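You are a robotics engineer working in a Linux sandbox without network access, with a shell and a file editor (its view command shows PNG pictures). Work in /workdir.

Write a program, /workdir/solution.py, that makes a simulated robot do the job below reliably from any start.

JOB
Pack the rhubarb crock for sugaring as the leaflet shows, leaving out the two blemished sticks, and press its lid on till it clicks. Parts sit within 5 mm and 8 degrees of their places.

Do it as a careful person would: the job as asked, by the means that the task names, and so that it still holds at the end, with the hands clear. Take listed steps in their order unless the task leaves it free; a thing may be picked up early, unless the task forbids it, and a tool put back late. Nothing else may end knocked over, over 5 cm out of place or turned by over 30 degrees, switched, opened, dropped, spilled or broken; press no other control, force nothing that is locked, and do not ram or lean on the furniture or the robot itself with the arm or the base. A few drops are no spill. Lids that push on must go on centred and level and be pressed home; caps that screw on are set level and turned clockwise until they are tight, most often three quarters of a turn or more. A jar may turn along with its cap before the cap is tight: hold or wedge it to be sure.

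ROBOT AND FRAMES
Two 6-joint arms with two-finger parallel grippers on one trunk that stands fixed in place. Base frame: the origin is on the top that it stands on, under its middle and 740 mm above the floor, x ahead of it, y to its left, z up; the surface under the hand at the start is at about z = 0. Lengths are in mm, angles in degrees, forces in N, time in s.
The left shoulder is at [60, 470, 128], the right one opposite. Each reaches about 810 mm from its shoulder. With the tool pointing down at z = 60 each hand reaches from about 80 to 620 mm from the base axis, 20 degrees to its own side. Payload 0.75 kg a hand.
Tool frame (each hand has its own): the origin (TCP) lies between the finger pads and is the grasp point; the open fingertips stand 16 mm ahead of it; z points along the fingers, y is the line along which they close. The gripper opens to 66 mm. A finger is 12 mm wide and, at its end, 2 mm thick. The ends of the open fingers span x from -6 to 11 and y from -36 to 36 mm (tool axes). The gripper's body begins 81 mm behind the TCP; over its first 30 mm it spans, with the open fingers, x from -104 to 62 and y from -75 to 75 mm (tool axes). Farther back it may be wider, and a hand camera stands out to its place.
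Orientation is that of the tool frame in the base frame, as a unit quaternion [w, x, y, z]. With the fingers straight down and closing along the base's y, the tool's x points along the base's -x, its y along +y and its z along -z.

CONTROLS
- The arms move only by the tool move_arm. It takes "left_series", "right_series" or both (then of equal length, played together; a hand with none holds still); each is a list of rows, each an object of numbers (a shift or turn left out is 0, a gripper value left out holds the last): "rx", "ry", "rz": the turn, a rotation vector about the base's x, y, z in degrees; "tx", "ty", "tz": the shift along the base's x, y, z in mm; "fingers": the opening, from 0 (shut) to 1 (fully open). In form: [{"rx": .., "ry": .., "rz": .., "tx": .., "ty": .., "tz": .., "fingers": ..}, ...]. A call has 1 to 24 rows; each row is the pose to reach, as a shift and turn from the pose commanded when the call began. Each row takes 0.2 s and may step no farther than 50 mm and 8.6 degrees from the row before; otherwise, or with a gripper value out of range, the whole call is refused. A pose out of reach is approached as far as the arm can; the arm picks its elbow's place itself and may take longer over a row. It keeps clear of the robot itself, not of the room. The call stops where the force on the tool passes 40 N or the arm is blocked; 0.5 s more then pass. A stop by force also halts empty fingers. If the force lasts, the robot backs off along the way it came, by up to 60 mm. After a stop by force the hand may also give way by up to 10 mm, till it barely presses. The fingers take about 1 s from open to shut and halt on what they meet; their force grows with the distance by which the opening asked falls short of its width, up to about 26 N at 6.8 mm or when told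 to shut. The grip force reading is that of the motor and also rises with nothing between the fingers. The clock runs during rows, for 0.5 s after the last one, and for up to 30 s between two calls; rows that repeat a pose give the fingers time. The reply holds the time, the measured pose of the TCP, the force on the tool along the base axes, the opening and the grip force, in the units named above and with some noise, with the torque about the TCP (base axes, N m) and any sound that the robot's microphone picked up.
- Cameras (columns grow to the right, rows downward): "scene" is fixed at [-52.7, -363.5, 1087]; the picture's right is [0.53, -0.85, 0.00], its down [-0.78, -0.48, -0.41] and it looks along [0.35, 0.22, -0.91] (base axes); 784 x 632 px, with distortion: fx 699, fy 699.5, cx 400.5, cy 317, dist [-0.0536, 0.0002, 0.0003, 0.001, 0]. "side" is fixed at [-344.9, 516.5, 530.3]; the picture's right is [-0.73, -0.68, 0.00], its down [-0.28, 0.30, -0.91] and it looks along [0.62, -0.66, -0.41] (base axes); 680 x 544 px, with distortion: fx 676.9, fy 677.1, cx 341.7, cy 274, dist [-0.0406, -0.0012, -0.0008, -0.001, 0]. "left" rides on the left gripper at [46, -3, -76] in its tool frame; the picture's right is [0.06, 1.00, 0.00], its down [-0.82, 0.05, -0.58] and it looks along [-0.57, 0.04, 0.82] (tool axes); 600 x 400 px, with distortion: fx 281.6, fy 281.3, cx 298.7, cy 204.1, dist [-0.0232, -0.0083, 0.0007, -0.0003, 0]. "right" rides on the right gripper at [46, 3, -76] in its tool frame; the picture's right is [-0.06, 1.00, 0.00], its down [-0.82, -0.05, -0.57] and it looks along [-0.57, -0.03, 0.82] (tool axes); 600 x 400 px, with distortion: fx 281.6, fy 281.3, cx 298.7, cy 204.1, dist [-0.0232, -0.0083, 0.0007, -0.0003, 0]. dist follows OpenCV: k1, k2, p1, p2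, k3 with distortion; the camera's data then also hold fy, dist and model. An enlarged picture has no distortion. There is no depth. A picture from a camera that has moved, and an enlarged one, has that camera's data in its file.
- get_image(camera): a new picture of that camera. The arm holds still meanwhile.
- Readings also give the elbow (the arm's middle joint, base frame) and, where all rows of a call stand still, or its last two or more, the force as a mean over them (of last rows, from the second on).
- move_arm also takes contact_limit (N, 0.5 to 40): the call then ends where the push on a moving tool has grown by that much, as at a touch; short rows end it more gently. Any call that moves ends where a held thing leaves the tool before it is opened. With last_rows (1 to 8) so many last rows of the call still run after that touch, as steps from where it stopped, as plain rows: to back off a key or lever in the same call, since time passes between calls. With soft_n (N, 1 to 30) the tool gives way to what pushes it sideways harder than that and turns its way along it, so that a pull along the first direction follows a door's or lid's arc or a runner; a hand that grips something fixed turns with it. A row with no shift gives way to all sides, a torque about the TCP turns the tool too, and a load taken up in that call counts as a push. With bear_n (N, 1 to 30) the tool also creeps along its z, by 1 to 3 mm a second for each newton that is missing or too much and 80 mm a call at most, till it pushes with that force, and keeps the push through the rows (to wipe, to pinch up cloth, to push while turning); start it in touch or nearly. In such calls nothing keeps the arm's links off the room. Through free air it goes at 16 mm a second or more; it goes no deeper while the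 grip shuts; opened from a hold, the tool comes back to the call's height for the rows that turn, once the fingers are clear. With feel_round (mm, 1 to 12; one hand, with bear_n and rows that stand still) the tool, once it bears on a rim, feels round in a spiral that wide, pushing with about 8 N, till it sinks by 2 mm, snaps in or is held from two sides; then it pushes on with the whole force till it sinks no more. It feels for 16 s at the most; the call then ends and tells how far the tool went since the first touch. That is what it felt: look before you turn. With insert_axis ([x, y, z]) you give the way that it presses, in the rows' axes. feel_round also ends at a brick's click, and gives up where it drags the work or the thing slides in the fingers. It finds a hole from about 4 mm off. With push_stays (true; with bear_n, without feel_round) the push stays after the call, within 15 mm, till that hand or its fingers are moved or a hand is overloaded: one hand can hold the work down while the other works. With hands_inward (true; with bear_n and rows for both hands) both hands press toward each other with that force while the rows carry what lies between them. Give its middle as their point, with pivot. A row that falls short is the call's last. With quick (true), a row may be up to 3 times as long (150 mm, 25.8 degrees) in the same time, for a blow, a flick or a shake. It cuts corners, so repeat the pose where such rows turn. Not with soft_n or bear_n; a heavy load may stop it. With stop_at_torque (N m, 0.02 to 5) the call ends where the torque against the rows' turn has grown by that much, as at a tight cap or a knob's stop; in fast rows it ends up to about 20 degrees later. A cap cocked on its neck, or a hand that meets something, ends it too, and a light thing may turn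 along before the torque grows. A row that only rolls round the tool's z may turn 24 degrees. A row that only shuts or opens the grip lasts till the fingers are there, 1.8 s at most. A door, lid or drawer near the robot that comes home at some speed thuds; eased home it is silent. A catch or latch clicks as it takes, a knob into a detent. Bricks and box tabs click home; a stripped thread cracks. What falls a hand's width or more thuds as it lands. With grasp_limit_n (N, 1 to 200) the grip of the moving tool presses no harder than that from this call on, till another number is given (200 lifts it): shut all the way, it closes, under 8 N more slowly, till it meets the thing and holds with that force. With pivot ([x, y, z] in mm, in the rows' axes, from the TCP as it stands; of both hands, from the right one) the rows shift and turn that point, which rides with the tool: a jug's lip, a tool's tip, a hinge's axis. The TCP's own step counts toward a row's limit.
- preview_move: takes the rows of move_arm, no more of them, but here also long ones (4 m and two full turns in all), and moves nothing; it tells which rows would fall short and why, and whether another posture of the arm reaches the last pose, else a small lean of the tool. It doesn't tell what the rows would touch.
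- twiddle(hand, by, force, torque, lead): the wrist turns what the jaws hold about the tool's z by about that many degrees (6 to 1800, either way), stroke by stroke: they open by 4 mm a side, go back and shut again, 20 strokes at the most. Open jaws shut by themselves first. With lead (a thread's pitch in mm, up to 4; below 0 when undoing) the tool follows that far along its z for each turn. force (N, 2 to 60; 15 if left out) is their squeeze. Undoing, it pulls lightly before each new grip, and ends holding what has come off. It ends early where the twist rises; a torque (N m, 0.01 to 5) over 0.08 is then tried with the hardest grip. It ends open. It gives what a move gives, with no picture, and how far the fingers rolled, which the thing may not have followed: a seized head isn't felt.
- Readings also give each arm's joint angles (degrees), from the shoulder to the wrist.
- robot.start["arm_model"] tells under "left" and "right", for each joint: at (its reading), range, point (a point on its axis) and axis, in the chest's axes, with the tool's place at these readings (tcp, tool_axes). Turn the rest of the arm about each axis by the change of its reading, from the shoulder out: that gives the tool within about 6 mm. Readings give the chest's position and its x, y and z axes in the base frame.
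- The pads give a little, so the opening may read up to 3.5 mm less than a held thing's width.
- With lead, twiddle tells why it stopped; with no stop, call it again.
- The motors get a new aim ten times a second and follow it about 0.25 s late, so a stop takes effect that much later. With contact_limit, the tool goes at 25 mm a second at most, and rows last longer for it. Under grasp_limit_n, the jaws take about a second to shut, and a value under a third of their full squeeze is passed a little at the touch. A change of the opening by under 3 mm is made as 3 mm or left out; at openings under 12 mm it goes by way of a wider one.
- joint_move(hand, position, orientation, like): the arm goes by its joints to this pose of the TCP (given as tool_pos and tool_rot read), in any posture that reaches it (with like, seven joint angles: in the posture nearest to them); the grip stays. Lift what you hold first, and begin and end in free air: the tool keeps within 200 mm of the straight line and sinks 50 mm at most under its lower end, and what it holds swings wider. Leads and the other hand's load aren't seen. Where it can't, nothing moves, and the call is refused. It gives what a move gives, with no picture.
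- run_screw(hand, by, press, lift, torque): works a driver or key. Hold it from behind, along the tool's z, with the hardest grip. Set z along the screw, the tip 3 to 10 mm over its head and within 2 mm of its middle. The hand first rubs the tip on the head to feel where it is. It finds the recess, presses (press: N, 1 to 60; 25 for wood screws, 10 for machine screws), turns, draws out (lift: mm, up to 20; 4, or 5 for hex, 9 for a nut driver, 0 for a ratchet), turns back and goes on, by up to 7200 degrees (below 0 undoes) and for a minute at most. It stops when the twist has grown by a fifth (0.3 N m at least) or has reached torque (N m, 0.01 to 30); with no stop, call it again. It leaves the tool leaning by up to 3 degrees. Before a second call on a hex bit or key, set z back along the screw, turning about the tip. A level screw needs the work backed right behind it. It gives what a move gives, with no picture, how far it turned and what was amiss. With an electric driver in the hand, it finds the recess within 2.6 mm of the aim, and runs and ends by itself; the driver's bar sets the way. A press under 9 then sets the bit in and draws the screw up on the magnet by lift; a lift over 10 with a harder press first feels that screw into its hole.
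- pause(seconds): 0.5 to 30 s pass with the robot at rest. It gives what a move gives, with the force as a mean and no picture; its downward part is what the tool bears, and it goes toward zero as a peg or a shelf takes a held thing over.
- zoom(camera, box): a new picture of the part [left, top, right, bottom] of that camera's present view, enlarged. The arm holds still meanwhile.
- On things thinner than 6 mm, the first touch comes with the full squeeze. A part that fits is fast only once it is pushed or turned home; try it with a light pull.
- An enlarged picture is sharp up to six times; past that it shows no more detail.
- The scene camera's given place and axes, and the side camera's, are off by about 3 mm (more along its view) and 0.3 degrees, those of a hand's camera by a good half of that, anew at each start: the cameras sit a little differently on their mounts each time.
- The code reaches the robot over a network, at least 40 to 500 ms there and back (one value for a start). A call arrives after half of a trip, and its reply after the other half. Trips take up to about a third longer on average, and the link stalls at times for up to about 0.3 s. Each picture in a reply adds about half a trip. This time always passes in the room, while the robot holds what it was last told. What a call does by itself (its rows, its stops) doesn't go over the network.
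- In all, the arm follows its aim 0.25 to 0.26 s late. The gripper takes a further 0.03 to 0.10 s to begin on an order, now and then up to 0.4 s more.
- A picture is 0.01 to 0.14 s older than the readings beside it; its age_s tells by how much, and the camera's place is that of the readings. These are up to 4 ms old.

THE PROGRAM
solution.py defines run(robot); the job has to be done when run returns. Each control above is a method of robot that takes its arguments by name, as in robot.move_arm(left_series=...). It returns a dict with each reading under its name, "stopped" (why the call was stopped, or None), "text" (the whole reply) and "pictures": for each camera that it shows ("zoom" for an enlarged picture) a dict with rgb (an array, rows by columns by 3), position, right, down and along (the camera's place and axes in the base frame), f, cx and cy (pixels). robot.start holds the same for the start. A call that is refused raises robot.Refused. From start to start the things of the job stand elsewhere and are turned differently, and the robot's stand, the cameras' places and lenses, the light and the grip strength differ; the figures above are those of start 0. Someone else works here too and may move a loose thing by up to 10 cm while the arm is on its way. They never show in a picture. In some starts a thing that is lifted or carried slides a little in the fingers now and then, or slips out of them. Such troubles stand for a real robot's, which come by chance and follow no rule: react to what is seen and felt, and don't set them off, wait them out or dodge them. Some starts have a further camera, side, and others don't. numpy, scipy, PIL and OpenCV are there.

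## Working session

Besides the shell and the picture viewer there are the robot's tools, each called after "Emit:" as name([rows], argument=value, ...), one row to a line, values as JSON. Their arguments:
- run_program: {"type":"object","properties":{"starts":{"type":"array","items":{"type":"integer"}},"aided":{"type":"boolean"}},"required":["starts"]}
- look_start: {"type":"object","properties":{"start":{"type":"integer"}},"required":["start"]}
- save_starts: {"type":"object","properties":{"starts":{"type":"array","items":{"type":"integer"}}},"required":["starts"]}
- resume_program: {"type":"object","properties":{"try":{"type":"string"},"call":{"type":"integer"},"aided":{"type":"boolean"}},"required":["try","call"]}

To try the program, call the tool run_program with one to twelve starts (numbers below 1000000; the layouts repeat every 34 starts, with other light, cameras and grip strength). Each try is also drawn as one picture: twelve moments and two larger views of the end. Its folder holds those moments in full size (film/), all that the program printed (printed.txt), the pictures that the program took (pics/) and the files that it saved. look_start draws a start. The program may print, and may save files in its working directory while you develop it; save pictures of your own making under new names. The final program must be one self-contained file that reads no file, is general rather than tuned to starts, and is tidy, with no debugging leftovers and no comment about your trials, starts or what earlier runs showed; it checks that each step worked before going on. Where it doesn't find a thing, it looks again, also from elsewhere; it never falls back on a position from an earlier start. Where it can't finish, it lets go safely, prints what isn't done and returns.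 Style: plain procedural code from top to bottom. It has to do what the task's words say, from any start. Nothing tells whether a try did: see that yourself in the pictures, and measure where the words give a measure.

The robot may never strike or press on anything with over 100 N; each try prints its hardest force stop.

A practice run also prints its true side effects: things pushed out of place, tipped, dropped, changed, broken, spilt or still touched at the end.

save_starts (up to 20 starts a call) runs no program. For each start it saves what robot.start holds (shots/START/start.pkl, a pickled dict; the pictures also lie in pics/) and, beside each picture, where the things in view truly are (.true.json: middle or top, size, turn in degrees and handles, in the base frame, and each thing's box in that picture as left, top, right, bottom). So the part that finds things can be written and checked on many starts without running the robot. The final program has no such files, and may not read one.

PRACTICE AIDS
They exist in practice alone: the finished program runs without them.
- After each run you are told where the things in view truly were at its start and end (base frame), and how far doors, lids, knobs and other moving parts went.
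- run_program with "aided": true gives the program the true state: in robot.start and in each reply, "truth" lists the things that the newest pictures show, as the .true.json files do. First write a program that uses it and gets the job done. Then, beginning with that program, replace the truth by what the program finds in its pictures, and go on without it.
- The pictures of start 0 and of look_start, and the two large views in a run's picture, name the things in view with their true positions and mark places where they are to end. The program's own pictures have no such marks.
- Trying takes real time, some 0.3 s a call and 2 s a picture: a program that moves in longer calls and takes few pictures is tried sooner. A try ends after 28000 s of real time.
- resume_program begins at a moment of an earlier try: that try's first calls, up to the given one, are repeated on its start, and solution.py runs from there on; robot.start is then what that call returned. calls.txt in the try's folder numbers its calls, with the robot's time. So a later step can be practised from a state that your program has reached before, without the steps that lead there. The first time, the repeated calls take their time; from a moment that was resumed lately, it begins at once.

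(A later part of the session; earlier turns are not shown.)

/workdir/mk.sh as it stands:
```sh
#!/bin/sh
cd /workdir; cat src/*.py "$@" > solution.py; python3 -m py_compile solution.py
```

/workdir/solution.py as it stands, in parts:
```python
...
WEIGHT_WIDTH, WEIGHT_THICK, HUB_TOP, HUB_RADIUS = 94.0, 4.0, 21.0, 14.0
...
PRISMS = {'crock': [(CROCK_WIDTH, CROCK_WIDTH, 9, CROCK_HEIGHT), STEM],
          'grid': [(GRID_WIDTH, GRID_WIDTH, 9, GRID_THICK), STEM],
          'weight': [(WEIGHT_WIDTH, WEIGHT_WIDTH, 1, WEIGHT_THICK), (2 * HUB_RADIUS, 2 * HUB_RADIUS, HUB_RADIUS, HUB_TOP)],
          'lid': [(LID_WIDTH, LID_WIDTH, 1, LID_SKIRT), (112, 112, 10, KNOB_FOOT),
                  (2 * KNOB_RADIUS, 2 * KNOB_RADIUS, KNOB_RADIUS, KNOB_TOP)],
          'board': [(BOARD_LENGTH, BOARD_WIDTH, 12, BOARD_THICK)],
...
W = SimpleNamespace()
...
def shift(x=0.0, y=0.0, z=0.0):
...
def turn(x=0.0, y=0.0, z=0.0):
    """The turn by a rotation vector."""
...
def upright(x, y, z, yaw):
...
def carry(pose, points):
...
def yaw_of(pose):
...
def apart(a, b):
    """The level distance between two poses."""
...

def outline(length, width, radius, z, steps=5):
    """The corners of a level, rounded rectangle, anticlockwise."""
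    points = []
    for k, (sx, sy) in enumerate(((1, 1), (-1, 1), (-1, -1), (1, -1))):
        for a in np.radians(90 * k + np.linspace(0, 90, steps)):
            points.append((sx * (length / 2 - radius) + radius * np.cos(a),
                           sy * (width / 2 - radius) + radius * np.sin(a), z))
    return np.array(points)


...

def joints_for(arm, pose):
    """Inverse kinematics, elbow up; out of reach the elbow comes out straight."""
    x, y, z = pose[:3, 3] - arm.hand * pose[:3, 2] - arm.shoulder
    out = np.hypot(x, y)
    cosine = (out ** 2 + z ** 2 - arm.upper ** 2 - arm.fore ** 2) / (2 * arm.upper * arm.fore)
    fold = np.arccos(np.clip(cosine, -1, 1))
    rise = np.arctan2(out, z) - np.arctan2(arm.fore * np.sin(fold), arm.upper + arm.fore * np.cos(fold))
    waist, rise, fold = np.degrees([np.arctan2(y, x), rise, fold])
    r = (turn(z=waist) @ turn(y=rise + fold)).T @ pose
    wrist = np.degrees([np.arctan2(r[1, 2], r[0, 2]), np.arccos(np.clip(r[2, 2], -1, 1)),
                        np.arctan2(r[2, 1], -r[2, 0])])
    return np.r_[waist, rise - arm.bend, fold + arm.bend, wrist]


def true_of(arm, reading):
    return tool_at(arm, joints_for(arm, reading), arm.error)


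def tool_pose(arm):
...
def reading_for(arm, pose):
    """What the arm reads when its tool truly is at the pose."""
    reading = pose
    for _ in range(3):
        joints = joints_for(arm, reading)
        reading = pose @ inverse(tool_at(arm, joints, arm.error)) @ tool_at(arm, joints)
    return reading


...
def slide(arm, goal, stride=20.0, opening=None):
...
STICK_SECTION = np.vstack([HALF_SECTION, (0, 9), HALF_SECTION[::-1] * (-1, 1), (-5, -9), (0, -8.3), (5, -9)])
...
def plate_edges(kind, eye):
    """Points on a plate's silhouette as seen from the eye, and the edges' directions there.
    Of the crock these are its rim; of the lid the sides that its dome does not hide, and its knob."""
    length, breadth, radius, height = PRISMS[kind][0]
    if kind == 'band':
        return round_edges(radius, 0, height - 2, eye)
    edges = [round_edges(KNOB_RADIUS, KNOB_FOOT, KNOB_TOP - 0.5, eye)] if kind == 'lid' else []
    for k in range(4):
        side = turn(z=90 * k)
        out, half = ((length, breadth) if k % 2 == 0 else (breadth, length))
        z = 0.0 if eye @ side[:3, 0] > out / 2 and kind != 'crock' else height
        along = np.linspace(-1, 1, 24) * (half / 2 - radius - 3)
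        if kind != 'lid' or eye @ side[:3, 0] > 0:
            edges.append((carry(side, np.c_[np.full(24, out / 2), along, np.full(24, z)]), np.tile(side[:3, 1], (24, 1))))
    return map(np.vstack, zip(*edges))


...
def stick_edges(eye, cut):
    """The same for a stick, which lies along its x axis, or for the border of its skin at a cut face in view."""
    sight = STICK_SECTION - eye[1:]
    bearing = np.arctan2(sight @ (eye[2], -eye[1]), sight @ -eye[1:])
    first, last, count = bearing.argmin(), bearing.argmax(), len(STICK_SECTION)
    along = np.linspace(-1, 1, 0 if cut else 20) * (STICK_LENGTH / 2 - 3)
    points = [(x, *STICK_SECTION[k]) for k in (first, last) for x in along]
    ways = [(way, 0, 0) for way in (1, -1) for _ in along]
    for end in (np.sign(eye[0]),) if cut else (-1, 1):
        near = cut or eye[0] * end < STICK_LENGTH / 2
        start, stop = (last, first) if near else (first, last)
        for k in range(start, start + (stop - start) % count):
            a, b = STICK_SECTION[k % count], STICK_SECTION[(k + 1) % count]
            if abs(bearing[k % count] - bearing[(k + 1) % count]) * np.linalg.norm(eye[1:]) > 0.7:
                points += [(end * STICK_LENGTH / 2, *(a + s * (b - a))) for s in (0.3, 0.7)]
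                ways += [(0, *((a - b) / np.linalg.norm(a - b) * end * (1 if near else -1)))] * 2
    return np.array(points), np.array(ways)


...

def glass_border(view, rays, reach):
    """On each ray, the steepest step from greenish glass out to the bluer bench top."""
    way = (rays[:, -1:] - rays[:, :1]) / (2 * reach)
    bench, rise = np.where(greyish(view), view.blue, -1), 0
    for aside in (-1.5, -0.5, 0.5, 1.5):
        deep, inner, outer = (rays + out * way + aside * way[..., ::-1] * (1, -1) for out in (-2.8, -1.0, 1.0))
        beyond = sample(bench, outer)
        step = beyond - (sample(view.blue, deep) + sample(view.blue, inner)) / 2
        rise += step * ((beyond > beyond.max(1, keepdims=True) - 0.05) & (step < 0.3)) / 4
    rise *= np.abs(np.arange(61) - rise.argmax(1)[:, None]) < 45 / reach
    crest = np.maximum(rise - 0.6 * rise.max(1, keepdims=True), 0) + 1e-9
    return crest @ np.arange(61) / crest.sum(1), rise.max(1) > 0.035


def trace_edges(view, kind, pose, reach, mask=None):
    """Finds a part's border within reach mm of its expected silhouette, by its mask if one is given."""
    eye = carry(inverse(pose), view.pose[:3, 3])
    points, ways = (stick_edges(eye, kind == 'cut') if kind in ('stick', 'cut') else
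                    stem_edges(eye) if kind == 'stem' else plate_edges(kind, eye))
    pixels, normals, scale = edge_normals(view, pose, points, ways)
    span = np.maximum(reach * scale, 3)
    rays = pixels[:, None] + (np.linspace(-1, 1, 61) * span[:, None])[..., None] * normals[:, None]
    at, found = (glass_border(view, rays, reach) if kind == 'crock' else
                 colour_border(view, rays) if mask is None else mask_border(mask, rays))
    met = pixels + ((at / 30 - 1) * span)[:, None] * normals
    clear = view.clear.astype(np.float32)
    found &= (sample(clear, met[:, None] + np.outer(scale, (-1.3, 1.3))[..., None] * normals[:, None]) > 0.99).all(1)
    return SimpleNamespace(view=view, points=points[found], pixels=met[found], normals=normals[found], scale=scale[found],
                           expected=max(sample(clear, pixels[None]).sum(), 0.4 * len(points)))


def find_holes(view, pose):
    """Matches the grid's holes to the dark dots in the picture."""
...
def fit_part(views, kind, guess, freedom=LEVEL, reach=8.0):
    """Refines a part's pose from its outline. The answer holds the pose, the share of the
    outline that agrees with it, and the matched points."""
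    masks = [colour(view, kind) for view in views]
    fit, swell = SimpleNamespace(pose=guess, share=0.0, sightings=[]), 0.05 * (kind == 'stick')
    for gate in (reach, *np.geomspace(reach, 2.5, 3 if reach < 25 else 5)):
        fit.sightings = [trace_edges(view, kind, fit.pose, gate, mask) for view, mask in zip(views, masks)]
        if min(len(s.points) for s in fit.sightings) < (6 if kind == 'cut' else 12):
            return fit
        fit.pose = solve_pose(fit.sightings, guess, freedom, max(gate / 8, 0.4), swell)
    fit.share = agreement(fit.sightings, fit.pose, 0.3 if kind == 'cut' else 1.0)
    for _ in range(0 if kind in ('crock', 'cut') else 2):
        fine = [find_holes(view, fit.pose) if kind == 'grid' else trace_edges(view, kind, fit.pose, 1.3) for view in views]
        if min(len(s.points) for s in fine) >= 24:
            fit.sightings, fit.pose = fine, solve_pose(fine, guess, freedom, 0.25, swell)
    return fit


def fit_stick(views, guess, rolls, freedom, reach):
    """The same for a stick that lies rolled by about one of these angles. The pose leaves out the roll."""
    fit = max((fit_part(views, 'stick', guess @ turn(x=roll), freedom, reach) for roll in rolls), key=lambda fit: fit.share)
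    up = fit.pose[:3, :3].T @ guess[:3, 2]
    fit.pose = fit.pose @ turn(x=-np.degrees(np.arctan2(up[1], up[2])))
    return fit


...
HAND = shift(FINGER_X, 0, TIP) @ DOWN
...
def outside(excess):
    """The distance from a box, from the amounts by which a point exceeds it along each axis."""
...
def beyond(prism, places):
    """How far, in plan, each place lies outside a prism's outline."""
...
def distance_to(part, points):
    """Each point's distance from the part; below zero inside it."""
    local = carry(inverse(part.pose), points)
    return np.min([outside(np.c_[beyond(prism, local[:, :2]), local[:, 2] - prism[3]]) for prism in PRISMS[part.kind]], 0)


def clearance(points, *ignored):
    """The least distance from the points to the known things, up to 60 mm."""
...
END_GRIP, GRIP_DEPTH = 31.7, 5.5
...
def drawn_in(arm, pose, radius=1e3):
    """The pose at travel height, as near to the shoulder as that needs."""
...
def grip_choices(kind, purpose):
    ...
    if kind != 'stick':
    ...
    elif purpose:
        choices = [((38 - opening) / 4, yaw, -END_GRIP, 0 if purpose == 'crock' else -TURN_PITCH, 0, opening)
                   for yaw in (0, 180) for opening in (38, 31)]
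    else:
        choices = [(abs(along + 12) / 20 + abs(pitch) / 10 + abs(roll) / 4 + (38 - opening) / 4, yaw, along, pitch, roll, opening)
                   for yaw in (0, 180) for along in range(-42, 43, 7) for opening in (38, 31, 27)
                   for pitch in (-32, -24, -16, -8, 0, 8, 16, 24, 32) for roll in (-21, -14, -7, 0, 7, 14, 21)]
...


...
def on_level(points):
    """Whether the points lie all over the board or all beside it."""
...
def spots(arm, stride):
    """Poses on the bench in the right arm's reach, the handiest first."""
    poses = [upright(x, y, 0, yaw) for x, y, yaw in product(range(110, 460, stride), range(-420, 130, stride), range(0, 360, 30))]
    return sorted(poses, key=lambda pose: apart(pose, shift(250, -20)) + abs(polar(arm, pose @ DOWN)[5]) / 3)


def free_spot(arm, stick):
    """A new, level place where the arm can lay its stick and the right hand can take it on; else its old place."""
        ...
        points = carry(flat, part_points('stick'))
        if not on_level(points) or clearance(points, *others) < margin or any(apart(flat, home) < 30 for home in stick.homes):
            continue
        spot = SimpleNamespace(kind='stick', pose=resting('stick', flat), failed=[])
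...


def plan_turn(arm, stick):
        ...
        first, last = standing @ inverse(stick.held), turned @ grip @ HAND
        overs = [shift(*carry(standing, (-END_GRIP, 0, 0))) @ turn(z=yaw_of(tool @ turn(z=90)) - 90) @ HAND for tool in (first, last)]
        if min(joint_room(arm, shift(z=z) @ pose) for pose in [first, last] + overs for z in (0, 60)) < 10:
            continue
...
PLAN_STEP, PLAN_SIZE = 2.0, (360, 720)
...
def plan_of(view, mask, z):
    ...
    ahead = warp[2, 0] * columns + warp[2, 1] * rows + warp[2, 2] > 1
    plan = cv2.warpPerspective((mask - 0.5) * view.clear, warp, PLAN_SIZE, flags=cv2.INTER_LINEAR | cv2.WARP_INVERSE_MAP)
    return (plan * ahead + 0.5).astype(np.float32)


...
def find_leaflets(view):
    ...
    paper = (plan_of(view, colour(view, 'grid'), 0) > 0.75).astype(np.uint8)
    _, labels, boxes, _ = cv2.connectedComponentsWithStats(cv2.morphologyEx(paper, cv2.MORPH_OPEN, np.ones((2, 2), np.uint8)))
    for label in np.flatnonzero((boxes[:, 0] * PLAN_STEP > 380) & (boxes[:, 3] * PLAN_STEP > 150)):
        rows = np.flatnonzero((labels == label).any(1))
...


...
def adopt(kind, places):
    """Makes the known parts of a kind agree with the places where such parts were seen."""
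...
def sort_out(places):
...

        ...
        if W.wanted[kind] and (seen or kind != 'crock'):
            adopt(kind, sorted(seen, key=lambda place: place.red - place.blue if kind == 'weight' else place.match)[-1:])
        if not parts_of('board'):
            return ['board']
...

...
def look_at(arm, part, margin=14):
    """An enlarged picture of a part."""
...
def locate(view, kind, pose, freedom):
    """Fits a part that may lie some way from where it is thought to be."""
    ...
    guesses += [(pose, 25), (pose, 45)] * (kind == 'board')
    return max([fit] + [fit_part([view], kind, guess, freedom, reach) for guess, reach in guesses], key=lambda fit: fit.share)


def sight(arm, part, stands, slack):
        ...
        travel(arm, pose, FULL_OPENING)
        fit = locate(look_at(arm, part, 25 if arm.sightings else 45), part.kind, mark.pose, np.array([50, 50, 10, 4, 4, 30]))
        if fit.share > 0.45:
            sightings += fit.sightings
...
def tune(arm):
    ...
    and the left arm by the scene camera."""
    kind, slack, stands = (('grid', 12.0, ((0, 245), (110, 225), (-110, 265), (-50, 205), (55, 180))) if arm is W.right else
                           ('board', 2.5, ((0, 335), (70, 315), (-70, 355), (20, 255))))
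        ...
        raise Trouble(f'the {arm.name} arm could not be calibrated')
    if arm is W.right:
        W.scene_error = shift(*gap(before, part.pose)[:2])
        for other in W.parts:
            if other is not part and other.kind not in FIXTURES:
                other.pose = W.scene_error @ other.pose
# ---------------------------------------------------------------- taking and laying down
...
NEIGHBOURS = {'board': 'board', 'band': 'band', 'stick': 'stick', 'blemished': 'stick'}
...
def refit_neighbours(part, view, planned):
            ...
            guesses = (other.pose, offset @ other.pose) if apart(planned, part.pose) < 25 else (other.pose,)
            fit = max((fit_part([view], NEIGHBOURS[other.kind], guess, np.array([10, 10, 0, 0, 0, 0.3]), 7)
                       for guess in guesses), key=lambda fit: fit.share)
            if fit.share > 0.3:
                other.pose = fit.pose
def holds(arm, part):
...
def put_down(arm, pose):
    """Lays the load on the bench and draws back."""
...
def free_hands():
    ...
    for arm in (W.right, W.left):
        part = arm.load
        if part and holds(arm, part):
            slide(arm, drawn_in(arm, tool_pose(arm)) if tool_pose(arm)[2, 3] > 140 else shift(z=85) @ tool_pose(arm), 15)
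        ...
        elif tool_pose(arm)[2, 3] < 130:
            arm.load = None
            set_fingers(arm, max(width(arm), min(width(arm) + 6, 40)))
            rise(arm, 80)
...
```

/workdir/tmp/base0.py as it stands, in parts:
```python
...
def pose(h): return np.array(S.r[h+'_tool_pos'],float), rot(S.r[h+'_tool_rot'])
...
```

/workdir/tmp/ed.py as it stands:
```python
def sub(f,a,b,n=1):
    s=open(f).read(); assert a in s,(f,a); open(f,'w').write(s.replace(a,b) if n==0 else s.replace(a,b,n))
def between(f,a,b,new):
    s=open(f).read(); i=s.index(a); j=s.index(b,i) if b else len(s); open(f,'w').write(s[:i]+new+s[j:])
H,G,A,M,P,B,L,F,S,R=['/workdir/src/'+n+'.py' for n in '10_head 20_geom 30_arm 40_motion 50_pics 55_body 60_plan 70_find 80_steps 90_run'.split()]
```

```bash
cd /workdir && python3 - <<'E'
exec(open('/workdir/tmp/ed.py').read())
sub(H,"""(WEIGHT_WIDTH, WEIGHT_WIDTH, 1, WEIGHT_THICK), (2 * HUB""","""(WEIGHT_WIDTH, WEIGHT_WIDTH, 1, WEIGHT_THICK),
                     (2 * HUB""")
between(G,"def outline(",None,'''def outline(length, breadth, radius, z):
    """The corners of a level, rounded rectangle, anticlockwise."""
    points = []
    for k, (sx, sy) in enumerate(((1, 1), (-1, 1), (-1, -1), (1, -1))):
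        for a in np.radians(90 * k + np.linspace(0, 90, 5)):
            points.append((sx * (length / 2 - radius) + radius * np.cos(a),
                           sy * (breadth / 2 - radius) + radius * np.sin(a), z))
    return np.array(points)


def slab(length, breadth, radius, low, high):
    return np.vstack([outline(length, breadth, radius, low), outline(length, breadth, radius, high)])


''')
s=open(A).read(); i=s.index('def joints_for'); j=s.index('def true_of')
s=s[:i]+s[i:j].replace('rise','pitch')+s[j:]; open(A,'w').write(s)
sub(P,"""    sight = STICK_SECTION - eye[1:]
    bearing = np.arctan2(sight @ (eye[2], -eye[1]), sight @ -eye[1:])""","""    rays = STICK_SECTION - eye[1:]
    bearing = np.arctan2(rays @ (eye[2], -eye[1]), rays @ -eye[1:])""")
s=open(P).read(); i=s.index('def glass_border'); j=s.index('def trace_edges')
s=s[:i]+s[i:j].replace('rise','gain').replace('beyond','after')+s[j:]; open(P,'w').write(s)
sub(P,"""            edges.append((carry(side, np.c_[np.full(24, out / 2), along, np.full(24, z)]), np.tile(side[:3, 1], (24, 1))))
""","""            points = carry(side, np.c_[np.full(24, out / 2), along, np.full(24, z)])
            edges.append((points, np.tile(side[:3, 1], (24, 1))))
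""")
sub(P,"""normals=normals[found], scale=scale[found],
                           expected=max""","""normals=normals[found],
                           scale=scale[found], expected=max""")
sub(P,"""        fine = [find_holes(view, fit.pose) if kind == 'grid' else trace_edges(view, kind, fit.pose, 1.3) for view in views]
""","""        fine = [find_holes(view, fit.pose) if kind == 'grid' else trace_edges(view, kind, fit.pose, 1.3)
                for view in views]
""")
sub(P,"""    fit = max((fit_part(views, 'stick', guess @ turn(x=roll), freedom, reach) for roll in rolls), key=lambda fit: fit.share)
""","""    fit = best_of(fit_part(views, 'stick', guess @ turn(x=roll), freedom, reach) for roll in rolls)
""")
sub(P,"def fit_stick(",'''def best_of(fits):
    return max(fits, key=lambda fit: fit.share)


def fit_stick(''')
sub(B,"""    return np.min([outside(np.c_[beyond(prism, local[:, :2]), local[:, 2] - prism[3]]) for prism in PRISMS[part.kind]], 0)
""","""    return np.min([outside(np.c_[beyond(prism, local[:, :2]), local[:, 2] - prism[3]])
                   for prism in PRISMS[part.kind]], 0)
""")
sub(L,"""(38 - opening) / 4, yaw, along, pitch, roll, opening)
                   for yaw in (0, 180) for along""","""(38 - opening) / 4,
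                    yaw, along, pitch, roll, opening)
                   for yaw in (0, 180) for along""")
sub(L,"""    poses = [upright(x, y, 0, yaw) for x, y, yaw in product(""","""    poses = [upright(x, y, 0, yaw)
             for x, y, yaw in product(""")
sub(L,"""        if not on_level(points) or clearance(points, *others) < margin or any(apart(flat, home) < 30 for home in stick.homes):
""","""        tried = any(apart(flat, home) < 30 for home in stick.homes)
        if tried or not on_level(points) or clearance(points, *others) < margin:
""")
sub(L,"""        overs = [shift(*carry(standing, (-END_GRIP, 0, 0))) @ turn(z=yaw_of(tool @ turn(z=90)) - 90) @ HAND for tool in (first, last)]
""","""        top = shift(*carry(standing, (-END_GRIP, 0, 0)))
        overs = [top @ turn(z=yaw_of(tool @ turn(z=90)) - 90) @ HAND for tool in (first, last)]
""")
sub(F,"""    plan = cv2.warpPerspective((mask - 0.5) * view.clear, warp, PLAN_SIZE, flags=cv2.INTER_LINEAR | cv2.WARP_INVERSE_MAP)
""","""    plan = cv2.warpPerspective((mask - 0.5) * view.clear, warp, PLAN_SIZE,
                               flags=cv2.INTER_LINEAR | cv2.WARP_INVERSE_MAP)
""")
sub(F,"""    _, labels, boxes, _ = cv2.connectedComponentsWithStats(cv2.morphologyEx(paper, cv2.MORPH_OPEN, np.ones((2, 2), np.uint8)))
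""","""    paper = cv2.morphologyEx(paper, cv2.MORPH_OPEN, np.ones((2, 2), np.uint8))
    _, labels, boxes, _ = cv2.connectedComponentsWithStats(paper)
""")
sub(F,"""            adopt(kind, sorted(seen, key=lambda place: place.red - place.blue if kind == 'weight' else place.match)[-1:])
""","""            seen.sort(key=lambda place: place.red - place.blue if kind == 'weight' else place.match)
            adopt(kind, seen[-1:])
""")
sub(F,"""    return max([fit] + [fit_part([view], kind, guess, freedom, reach) for guess, reach in guesses], key=lambda fit: fit.share)
""","""    return best_of([fit] + [fit_part([view], kind, guess, freedom, reach) for guess, reach in guesses])
""")
sub(F,"""        fit = locate(look_at(arm, part, 25 if arm.sightings else 45), part.kind, mark.pose, np.array([50, 50, 10, 4, 4, 30]))
""","""        view = look_at(arm, part, 25 if arm.sightings else 45)
        fit = locate(view, part.kind, mark.pose, np.array([50, 50, 10, 4, 4, 30]))
""")
between(F,"    kind, slack, stands = ((","    for _ in range(3):\n        part, before","""    if arm is W.right:
        kind, slack, stands = 'grid', 12.0, ((0, 245), (110, 225), (-110, 265), (-50, 205), (55, 180))
    else:
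        kind, slack, stands = 'board', 2.5, ((0, 335), (70, 315), (-70, 355), (20, 255))
""")
sub(S,"""            fit = max((fit_part([view], NEIGHBOURS[other.kind], guess, np.array([10, 10, 0, 0, 0, 0.3]), 7)
                       for guess in guesses), key=lambda fit: fit.share)
""","""            fit = best_of(fit_part([view], NEIGHBOURS[other.kind], guess, np.array([10, 10, 0, 0, 0, 0.3]), 7)
                          for guess in guesses)
""")
between(S,"        part = arm.load\n        if part and holds","            arm.load = None\n            set_f","""        part, pose = arm.load, tool_pose(arm)
        if part and holds(arm, part):
            slide(arm, drawn_in(arm, pose) if pose[2, 3] > 140 else shift(z=85) @ pose, 15)
            put_down(arm, free_spot(arm, part) if part.kind == 'stick' else part.homes[-1])
        elif pose[2, 3] < 130:
""")
E
python3 tmp/strip.py; python3 -m py_compile solution.py; grep -n "note\|report" solution.py; sed -n '/^def descend/,/^def width/p' solution.py; sed -n '/^def close_lid/,/^# ---/p' solution.py; tail -62 solution.py
```

```text
1717 lines
1247:    """Opens the fingers, and notes where the load stays."""
def descend(arm, goal):
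    """Goes down to the goal step by step, unless something holds the hand up. Returns the height that is left."""
    for pose in line(tool_pose(arm), goal, 5):
        if slide(arm, pose) or presses(arm):
            break
    return gap(goal, tool_pose(arm))[2]


def width(arm):
def close_lid():
    arm, home = W.right, CROCK_HEIGHT - LID_OVERLAP
    fetch('lid')
    hover(CROCK_HEIGHT + 7)
    W.clicked = False
    lower(home + 2)
    for z in np.arange(home, home - 12, -2):
        if W.clicked or slide(arm, over_crock(z), 3):
            break
    if not W.clicked:
        raise Trouble('the lid did not click')
    packed(the('lid'))
    go_above(0)
    if not is_in_place(look(arm), 'lid', home):
        raise Trouble('the lid does not sit level on the crock')
    W.wanted['lid'] = 0


# ---------------------------------------------------------------- the sticks
        if all(is_covered(view, layer, 40 * side) and not is_covered(view, layer, 26 * side, 1) for side in (1, -1)):
            return
    raise Trouble('the first two sticks do not lie at the walls')


# ---------------------------------------------------------------- the job

ATTEMPTS = 6


def begin(robot):
    W.robot, W.reply, W.clicked = robot, robot.start, False
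    W.parts, W.scene_error, W.stem = [], np.eye(4), np.eye(4)
    W.wanted = {'board': 1, 'crock': 1, 'grid': 1, 'stick': 8, 'weight': 1, 'lid': 1}
    W.casts = {name: cast_of(picture) for name, picture in robot.start['pictures'].items()}
    W.right, W.left = new_arm('right'), new_arm('left')
    new_part('mast foot', np.eye(4))
    new_part('mast', shift(z=90) @ turn(y=-15))
    for arm in (W.right, W.left):
        new_part('arm foot', shift(*arm.shoulder[:2]))


def job():
    """The steps in their order, each with its name and arguments."""
    steps = [('finding the parts', survey), ('calibrating the arm', tune, W.right), ('facing the crock', face_crock),
             ('the grid', seat_grid), ('calibrating at the crock', tune_at_crock)]
    for layer in (0, 1):
        name, floor = f'layer {layer + 1}', floor_of(layer)
        steps += [(name, lay_stick, layer, side, max(floor + 7, 25)) for side in (-20.5, 20.5)]
        steps += [(name, spread_sticks, layer)]
        steps += [(name, lay_stick, layer, side, floor + 17.5) for side in (-18.2, 18.2)]
    return steps + [('the weight', seat_weight), ('the lid', close_lid)]


def persist(step, *arguments):
    """Does a step; after a mishap it frees the hands, finds the parts anew and tries again."""
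    for attempt in range(ATTEMPTS):
        try:
            if attempt:
                free_hands()
                survey()
            return step(*arguments)
        except (Trouble, W.robot.Refused) as trouble:
            print(f'Trouble: {trouble}.')
    raise Trouble('a step failed again and again')


def run(robot):
    begin(robot)
    steps = job()
    try:
        while steps:
            persist(*steps[0][1:])
            steps.pop(0)
        print('The crock is packed and its lid has clicked.')
    except Exception as trouble:
        print(f'Stopped: {trouble}. Not done:', ', '.join(dict.fromkeys(step[0] for step in steps)))
    try:
        free_hands()
        park(W.right)
    except (Trouble, robot.Refused) as trouble:
        print(f'The hands could not be parked: {trouble}')
```

```bash
cd /workdir && head -6 tmp/inj.py > tmp/inj2.py && sed -i '6d' tmp/inj2.py && cat tmp/inj2.py && ./mk.sh tmp/dev.py tmp/inj2.py && echo ok
```

```text
# fault injection
_ahead=stick_ahead; CNT=[0]
def stick_ahead(arm):
    CNT[0]+=1; e={1:-6.5,4:-6.5,6:6.0,7:-6.5}.get(CNT[0],0); note('INJECT',e)
    return _ahead(arm)+e
ok
```

Emit:
run_program(starts=[305,311,318], aided=true)

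```text
start 305: the program ran to its end; ended at 826 s after 513 calls; force stops 0; side effects: none; picture: runs/018_start305/film.png
truly, at the start (base frame, mm): glass crock middle [345.0, -195.0, 28.0], turned -90.0 degrees; drain grid middle [291.0, -360.0, 35.0], turned 85.0 degrees; sound rhubarb stick middle [175.0, 178.0, 15.0], turned -34.0 degrees; sound rhubarb stick middle [266.0, 58.0, 17.0], turned 8.0 degrees; sound rhubarb stick middle [270.0, 4.0, 17.0], turned 2.0 degrees; sound rhubarb stick middle [499.0, -11.0, 9.0], turned -99.0 degrees; sound rhubarb stick middle [402.0, 117.0, 17.0], turned -20.0 degrees; sound rhubarb stick middle [492.0, -158.0, 9.0], turned 87.0 degrees; sound rhubarb stick middle [192.0, -68.0, 14.0], turned -36.0 degrees; sound rhubarb stick middle [196.0, -177.0, 9.0], turned 125.0 degrees; crock weight middle [465.0, -285.0, 11.0], turned -90.0 degrees; crock lid middle [432.0, -573.0, 29.0], turned 59.0 degrees; blemished rhubarb stick middle [396.0, 15.0, 17.0], turned 4.0 degrees; rhubarb board middle [329.0, 63.0, 4.0], turned -85.0 degrees; blemished rhubarb stick middle [261.0, 112.0, 17.0], turned 3.0 degrees; screw band middle [320.0, 300.0, 10.0], turned -90.0 degrees
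truly, at the end (base frame, mm): glass crock middle [345.0, -194.0, 28.0], turned -90.0 degrees; drain grid middle [348.0, -193.0, 40.0], turned 90.0 degrees; sound rhubarb stick middle [329.0, -194.0, 38.0], turned -92.0 degrees; sound rhubarb stick middle [385.0, -195.0, 38.0], turned 90.0 degrees; sound rhubarb stick middle [349.0, -175.0, 20.0], turned 0.0 degrees; sound rhubarb stick middle [303.0, -197.0, 38.0], turned -90.0 degrees; sound rhubarb stick middle [364.0, -191.0, 38.0], turned -90.0 degrees; sound rhubarb stick middle [344.0, -152.0, 20.0], turned 0.0 degrees; sound rhubarb stick middle [344.0, -210.0, 20.0], turned 1.0 degrees; sound rhubarb stick middle [348.0, -236.0, 20.0], turned 0.0 degrees; crock weight middle [348.0, -193.0, 58.0], turned -90.0 degrees; crock lid middle [345.0, -194.0, 77.0], turned 90.0 degrees; glass jar lid middle [311.0, 380.0, 8.0], turned -90.0 degrees; glass jar lid middle [235.0, 380.0, 8.0], turned -90.0 degrees; glass jar lid middle [387.0, 380.0, 8.0], turned -90.0 degrees; glass jar lid middle [463.0, 380.0, 8.0], turned -90.0 degrees
The crock is packed and its lid has clicked.

start 311: the program ran to its end; ended at 830 s after 562 calls; force stops 0; side effects: none; picture: runs/018_start311/film.png
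truly, at the start (base frame, mm): glass crock middle [349.0, -148.0, 28.0], turned -90.0 degrees; drain grid middle [209.0, -242.0, 35.0], turned 63.0 degrees; sound rhubarb stick middle [165.0, 201.0, 9.0], turned 106.0 degrees; sound rhubarb stick middle [222.0, 40.0, 14.0], turned -164.0 degrees; sound rhubarb stick middle [473.0, 156.0, 17.0], turned -151.0 degrees; sound rhubarb stick middle [228.0, -85.0, 9.0], turned -95.0 degrees; sound rhubarb stick middle [242.0, 99.0, 15.0], turned -14.0 degrees; sound rhubarb stick middle [470.0, -153.0, 9.0], turned -62.0 degrees; sound rhubarb stick middle [335.0, 271.0, 15.0], turned -163.0 degrees; sound rhubarb stick middle [338.0, -11.0, 17.0], turned -81.0 degrees; crock weight middle [423.0, -292.0, 11.0], turned -111.0 degrees; crock lid middle [253.0, -534.0, 29.0], turned -96.0 degrees; rhubarb board middle [382.0, 115.0, 4.0], turned -90.0 degrees; blemished rhubarb stick middle [318.0, 169.0, 17.0], turned -2.0 degrees; blemished rhubarb stick middle [445.0, 61.0, 17.0], turned -1.0 degrees; rhubarb crock leaflet middle [634.0, -115.0, 133.0], turned -90.0 degrees
truly, at the end (base frame, mm): glass crock middle [348.0, -148.0, 28.0], turned -90.0 degrees; drain grid middle [350.0, -148.0, 40.0], turned 90.0 degrees; sound rhubarb stick middle [367.0, -145.0, 38.0], turned -90.0 degrees; sound rhubarb stick middle [351.0, -130.0, 20.0], turned -179.0 degrees; sound rhubarb stick middle [306.0, -152.0, 38.0], turned 90.0 degrees; sound rhubarb stick middle [347.0, -107.0, 20.0], turned -180.0 degrees; sound rhubarb stick middle [388.0, -148.0, 38.0], turned -90.0 degrees; sound rhubarb stick middle [351.0, -190.0, 20.0], turned -180.0 degrees; sound rhubarb stick middle [329.0, -149.0, 38.0], turned 91.0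 degrees; sound rhubarb stick middle [349.0, -167.0, 20.0], turned 179.0 degrees; crock weight middle [350.0, -148.0, 58.0], turned -89.0 degrees; crock lid middle [348.0, -148.0, 77.0], turned 1.0 degrees; glass jar lid middle [311.0, 430.0, 8.0], turned -90.0 degrees; glass jar lid middle [235.0, 430.0, 8.0], turned -90.0 degrees; glass jar lid middle [387.0, 430.0, 8.0], turned -90.0 degrees; screw band middle [320.0, 350.0, 10.0], turned -90.0 degrees
The crock is packed and its lid has clicked.

start 318: the program ran to its end; ended at 785 s after 595 calls; force stops 0; side effects: none; picture: runs/018_start318/film.png
truly, at the start (base frame, mm): glass crock middle [199.0, -310.0, 28.0], turned 52.0 degrees; drain grid middle [399.0, -529.0, 35.0], turned 97.0 degrees; sound rhubarb stick middle [268.0, 137.0, 17.0], turned 165.0 degrees; sound rhubarb stick middle [124.0, 197.0, 9.0], turned -140.0 degrees; sound rhubarb stick middle [191.0, -62.0, 15.0], turned -5.0 degrees; sound rhubarb stick middle [320.0, -269.0, 9.0], turned 104.0 degrees; sound rhubarb stick middle [392.0, 111.0, 17.0], turned 2.0 degrees; sound rhubarb stick middle [493.0, 23.0, 9.0], turned 81.0 degrees; sound rhubarb stick middle [415.0, 164.0, 12.0], turned 4.0 degrees; sound rhubarb stick middle [464.0, -169.0, 14.0], turned -36.0 degrees; crock weight middle [425.0, -389.0, 11.0], turned 29.0 degrees; crock lid middle [242.0, -555.0, 29.0], turned 95.0 degrees; jar closing leaflet middle [634.0, 515.0, 133.0], turned -90.0 degrees; glass jar lid middle [387.0, 330.0, 8.0], turned -90.0 degrees; glass jar lid middle [463.0, 330.0, 8.0], turned -90.0 degrees; filled jam jar middle [360.0, 660.0, 37.0], turned -69.0 degrees
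truly, at the end (base frame, mm): glass crock middle [199.0, -310.0, 28.0], turned 52.0 degrees; drain grid middle [201.0, -312.0, 40.0], turned 142.0 degrees; sound rhubarb stick middle [229.0, -335.0, 38.0], turned 53.0 degrees; sound rhubarb stick middle [213.0, -321.0, 38.0], turned -127.0 degrees; sound rhubarb stick middle [224.0, -277.0, 20.0], turned -38.0 degrees; sound rhubarb stick middle [175.0, -345.0, 20.0], turned -38.0 degrees; sound rhubarb stick middle [168.0, -281.0, 38.0], turned -128.0 degrees; sound rhubarb stick middle [213.0, -297.0, 20.0], turned -39.0 degrees; sound rhubarb stick middle [187.0, -299.0, 38.0], turned 54.0 degrees; sound rhubarb stick middle [186.0, -325.0, 20.0], turned 141.0 degrees; crock weight middle [201.0, -312.0, 58.0], turned 52.0 degrees; crock lid middle [199.0, -310.0, 77.0], turned 142.0 degrees; filled jam jar middle [250.0, 660.0, 37.0], turned -82.0 degrees; filled jam jar middle [360.0, 660.0, 37.0], turned -69.0 degrees; filled jam jar middle [265.0, 760.0, 37.0], turned -104.0 degrees; glass jar lid middle [311.0, 330.0, 8.0], turned -90.0 degrees
Trouble: a stick slid in the fingers.
The crock is packed and its lid has clicked.
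```

```bash
cd /workdir/tmp && python3 chk.py 018; for d in ../runs/018*; do echo $d; grep -E "INJECT -|INJECT 6|PUSH|TROUBLE" $d/dev.txt | tr '\n' ';' | cut -c1-600; echo; done
```

```text
start305 OK  gr3.2/0 1.2/2 1.0/0 4.4/0 3.8/0 3.5/0 2.5/0 1.6/1 3.8/0 we3.2/0 li0.0/0 drift 1 | troubles 0 push 1 stops 0 calls 513
start311 OK  gr2.0/0 3.5/0 3.1/1 4.6/0 1.6/0 0.3/0 3.8/0 2.1/1 2.1/1 we2.0/1 li0.0/1 drift 1 | troubles 0 push 1 stops 0 calls 562
start318 OK  gr2.8/0 1.4/1 0.6/1 1.8/0 3.7/0 4.6/0 3.5/1 1.6/2 2.8/1 we2.8/0 li0.0/0 drift 0 | troubles 1 push 1 stops 0 calls 595
../runs/018_start305
74 INJECT -6.5;188 INJECT -6.5;273 INJECT 6.0;368 INJECT -6.5;382 PUSH IN 1 -19.5;

../runs/018_start311
76 INJECT -6.5;202 INJECT -6.5;323 INJECT 6.0;415 INJECT -6.5;430 PUSH IN 1 -19.5;

../runs/018_start318
75 INJECT -6.5;228 INJECT -6.5;286 TROUBLE a stick slid in the fingers;315 INJECT 6.0;383 INJECT -6.5;397 PUSH IN 1 19.5;
```

```bash
cd /workdir && python3 tmp/strip.py && python3 -m py_compile solution.py && md5sum solution.py && ls runs/018_start305 && rm -rf src_018 && cp -r src src_018
```

```text
1717 lines
9dd2ccc186a3df104199609570ba1a98  solution.py
calls.txt
dev.txt
film
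film.png
log.pkl
pics
printed.txt
solution.py
```

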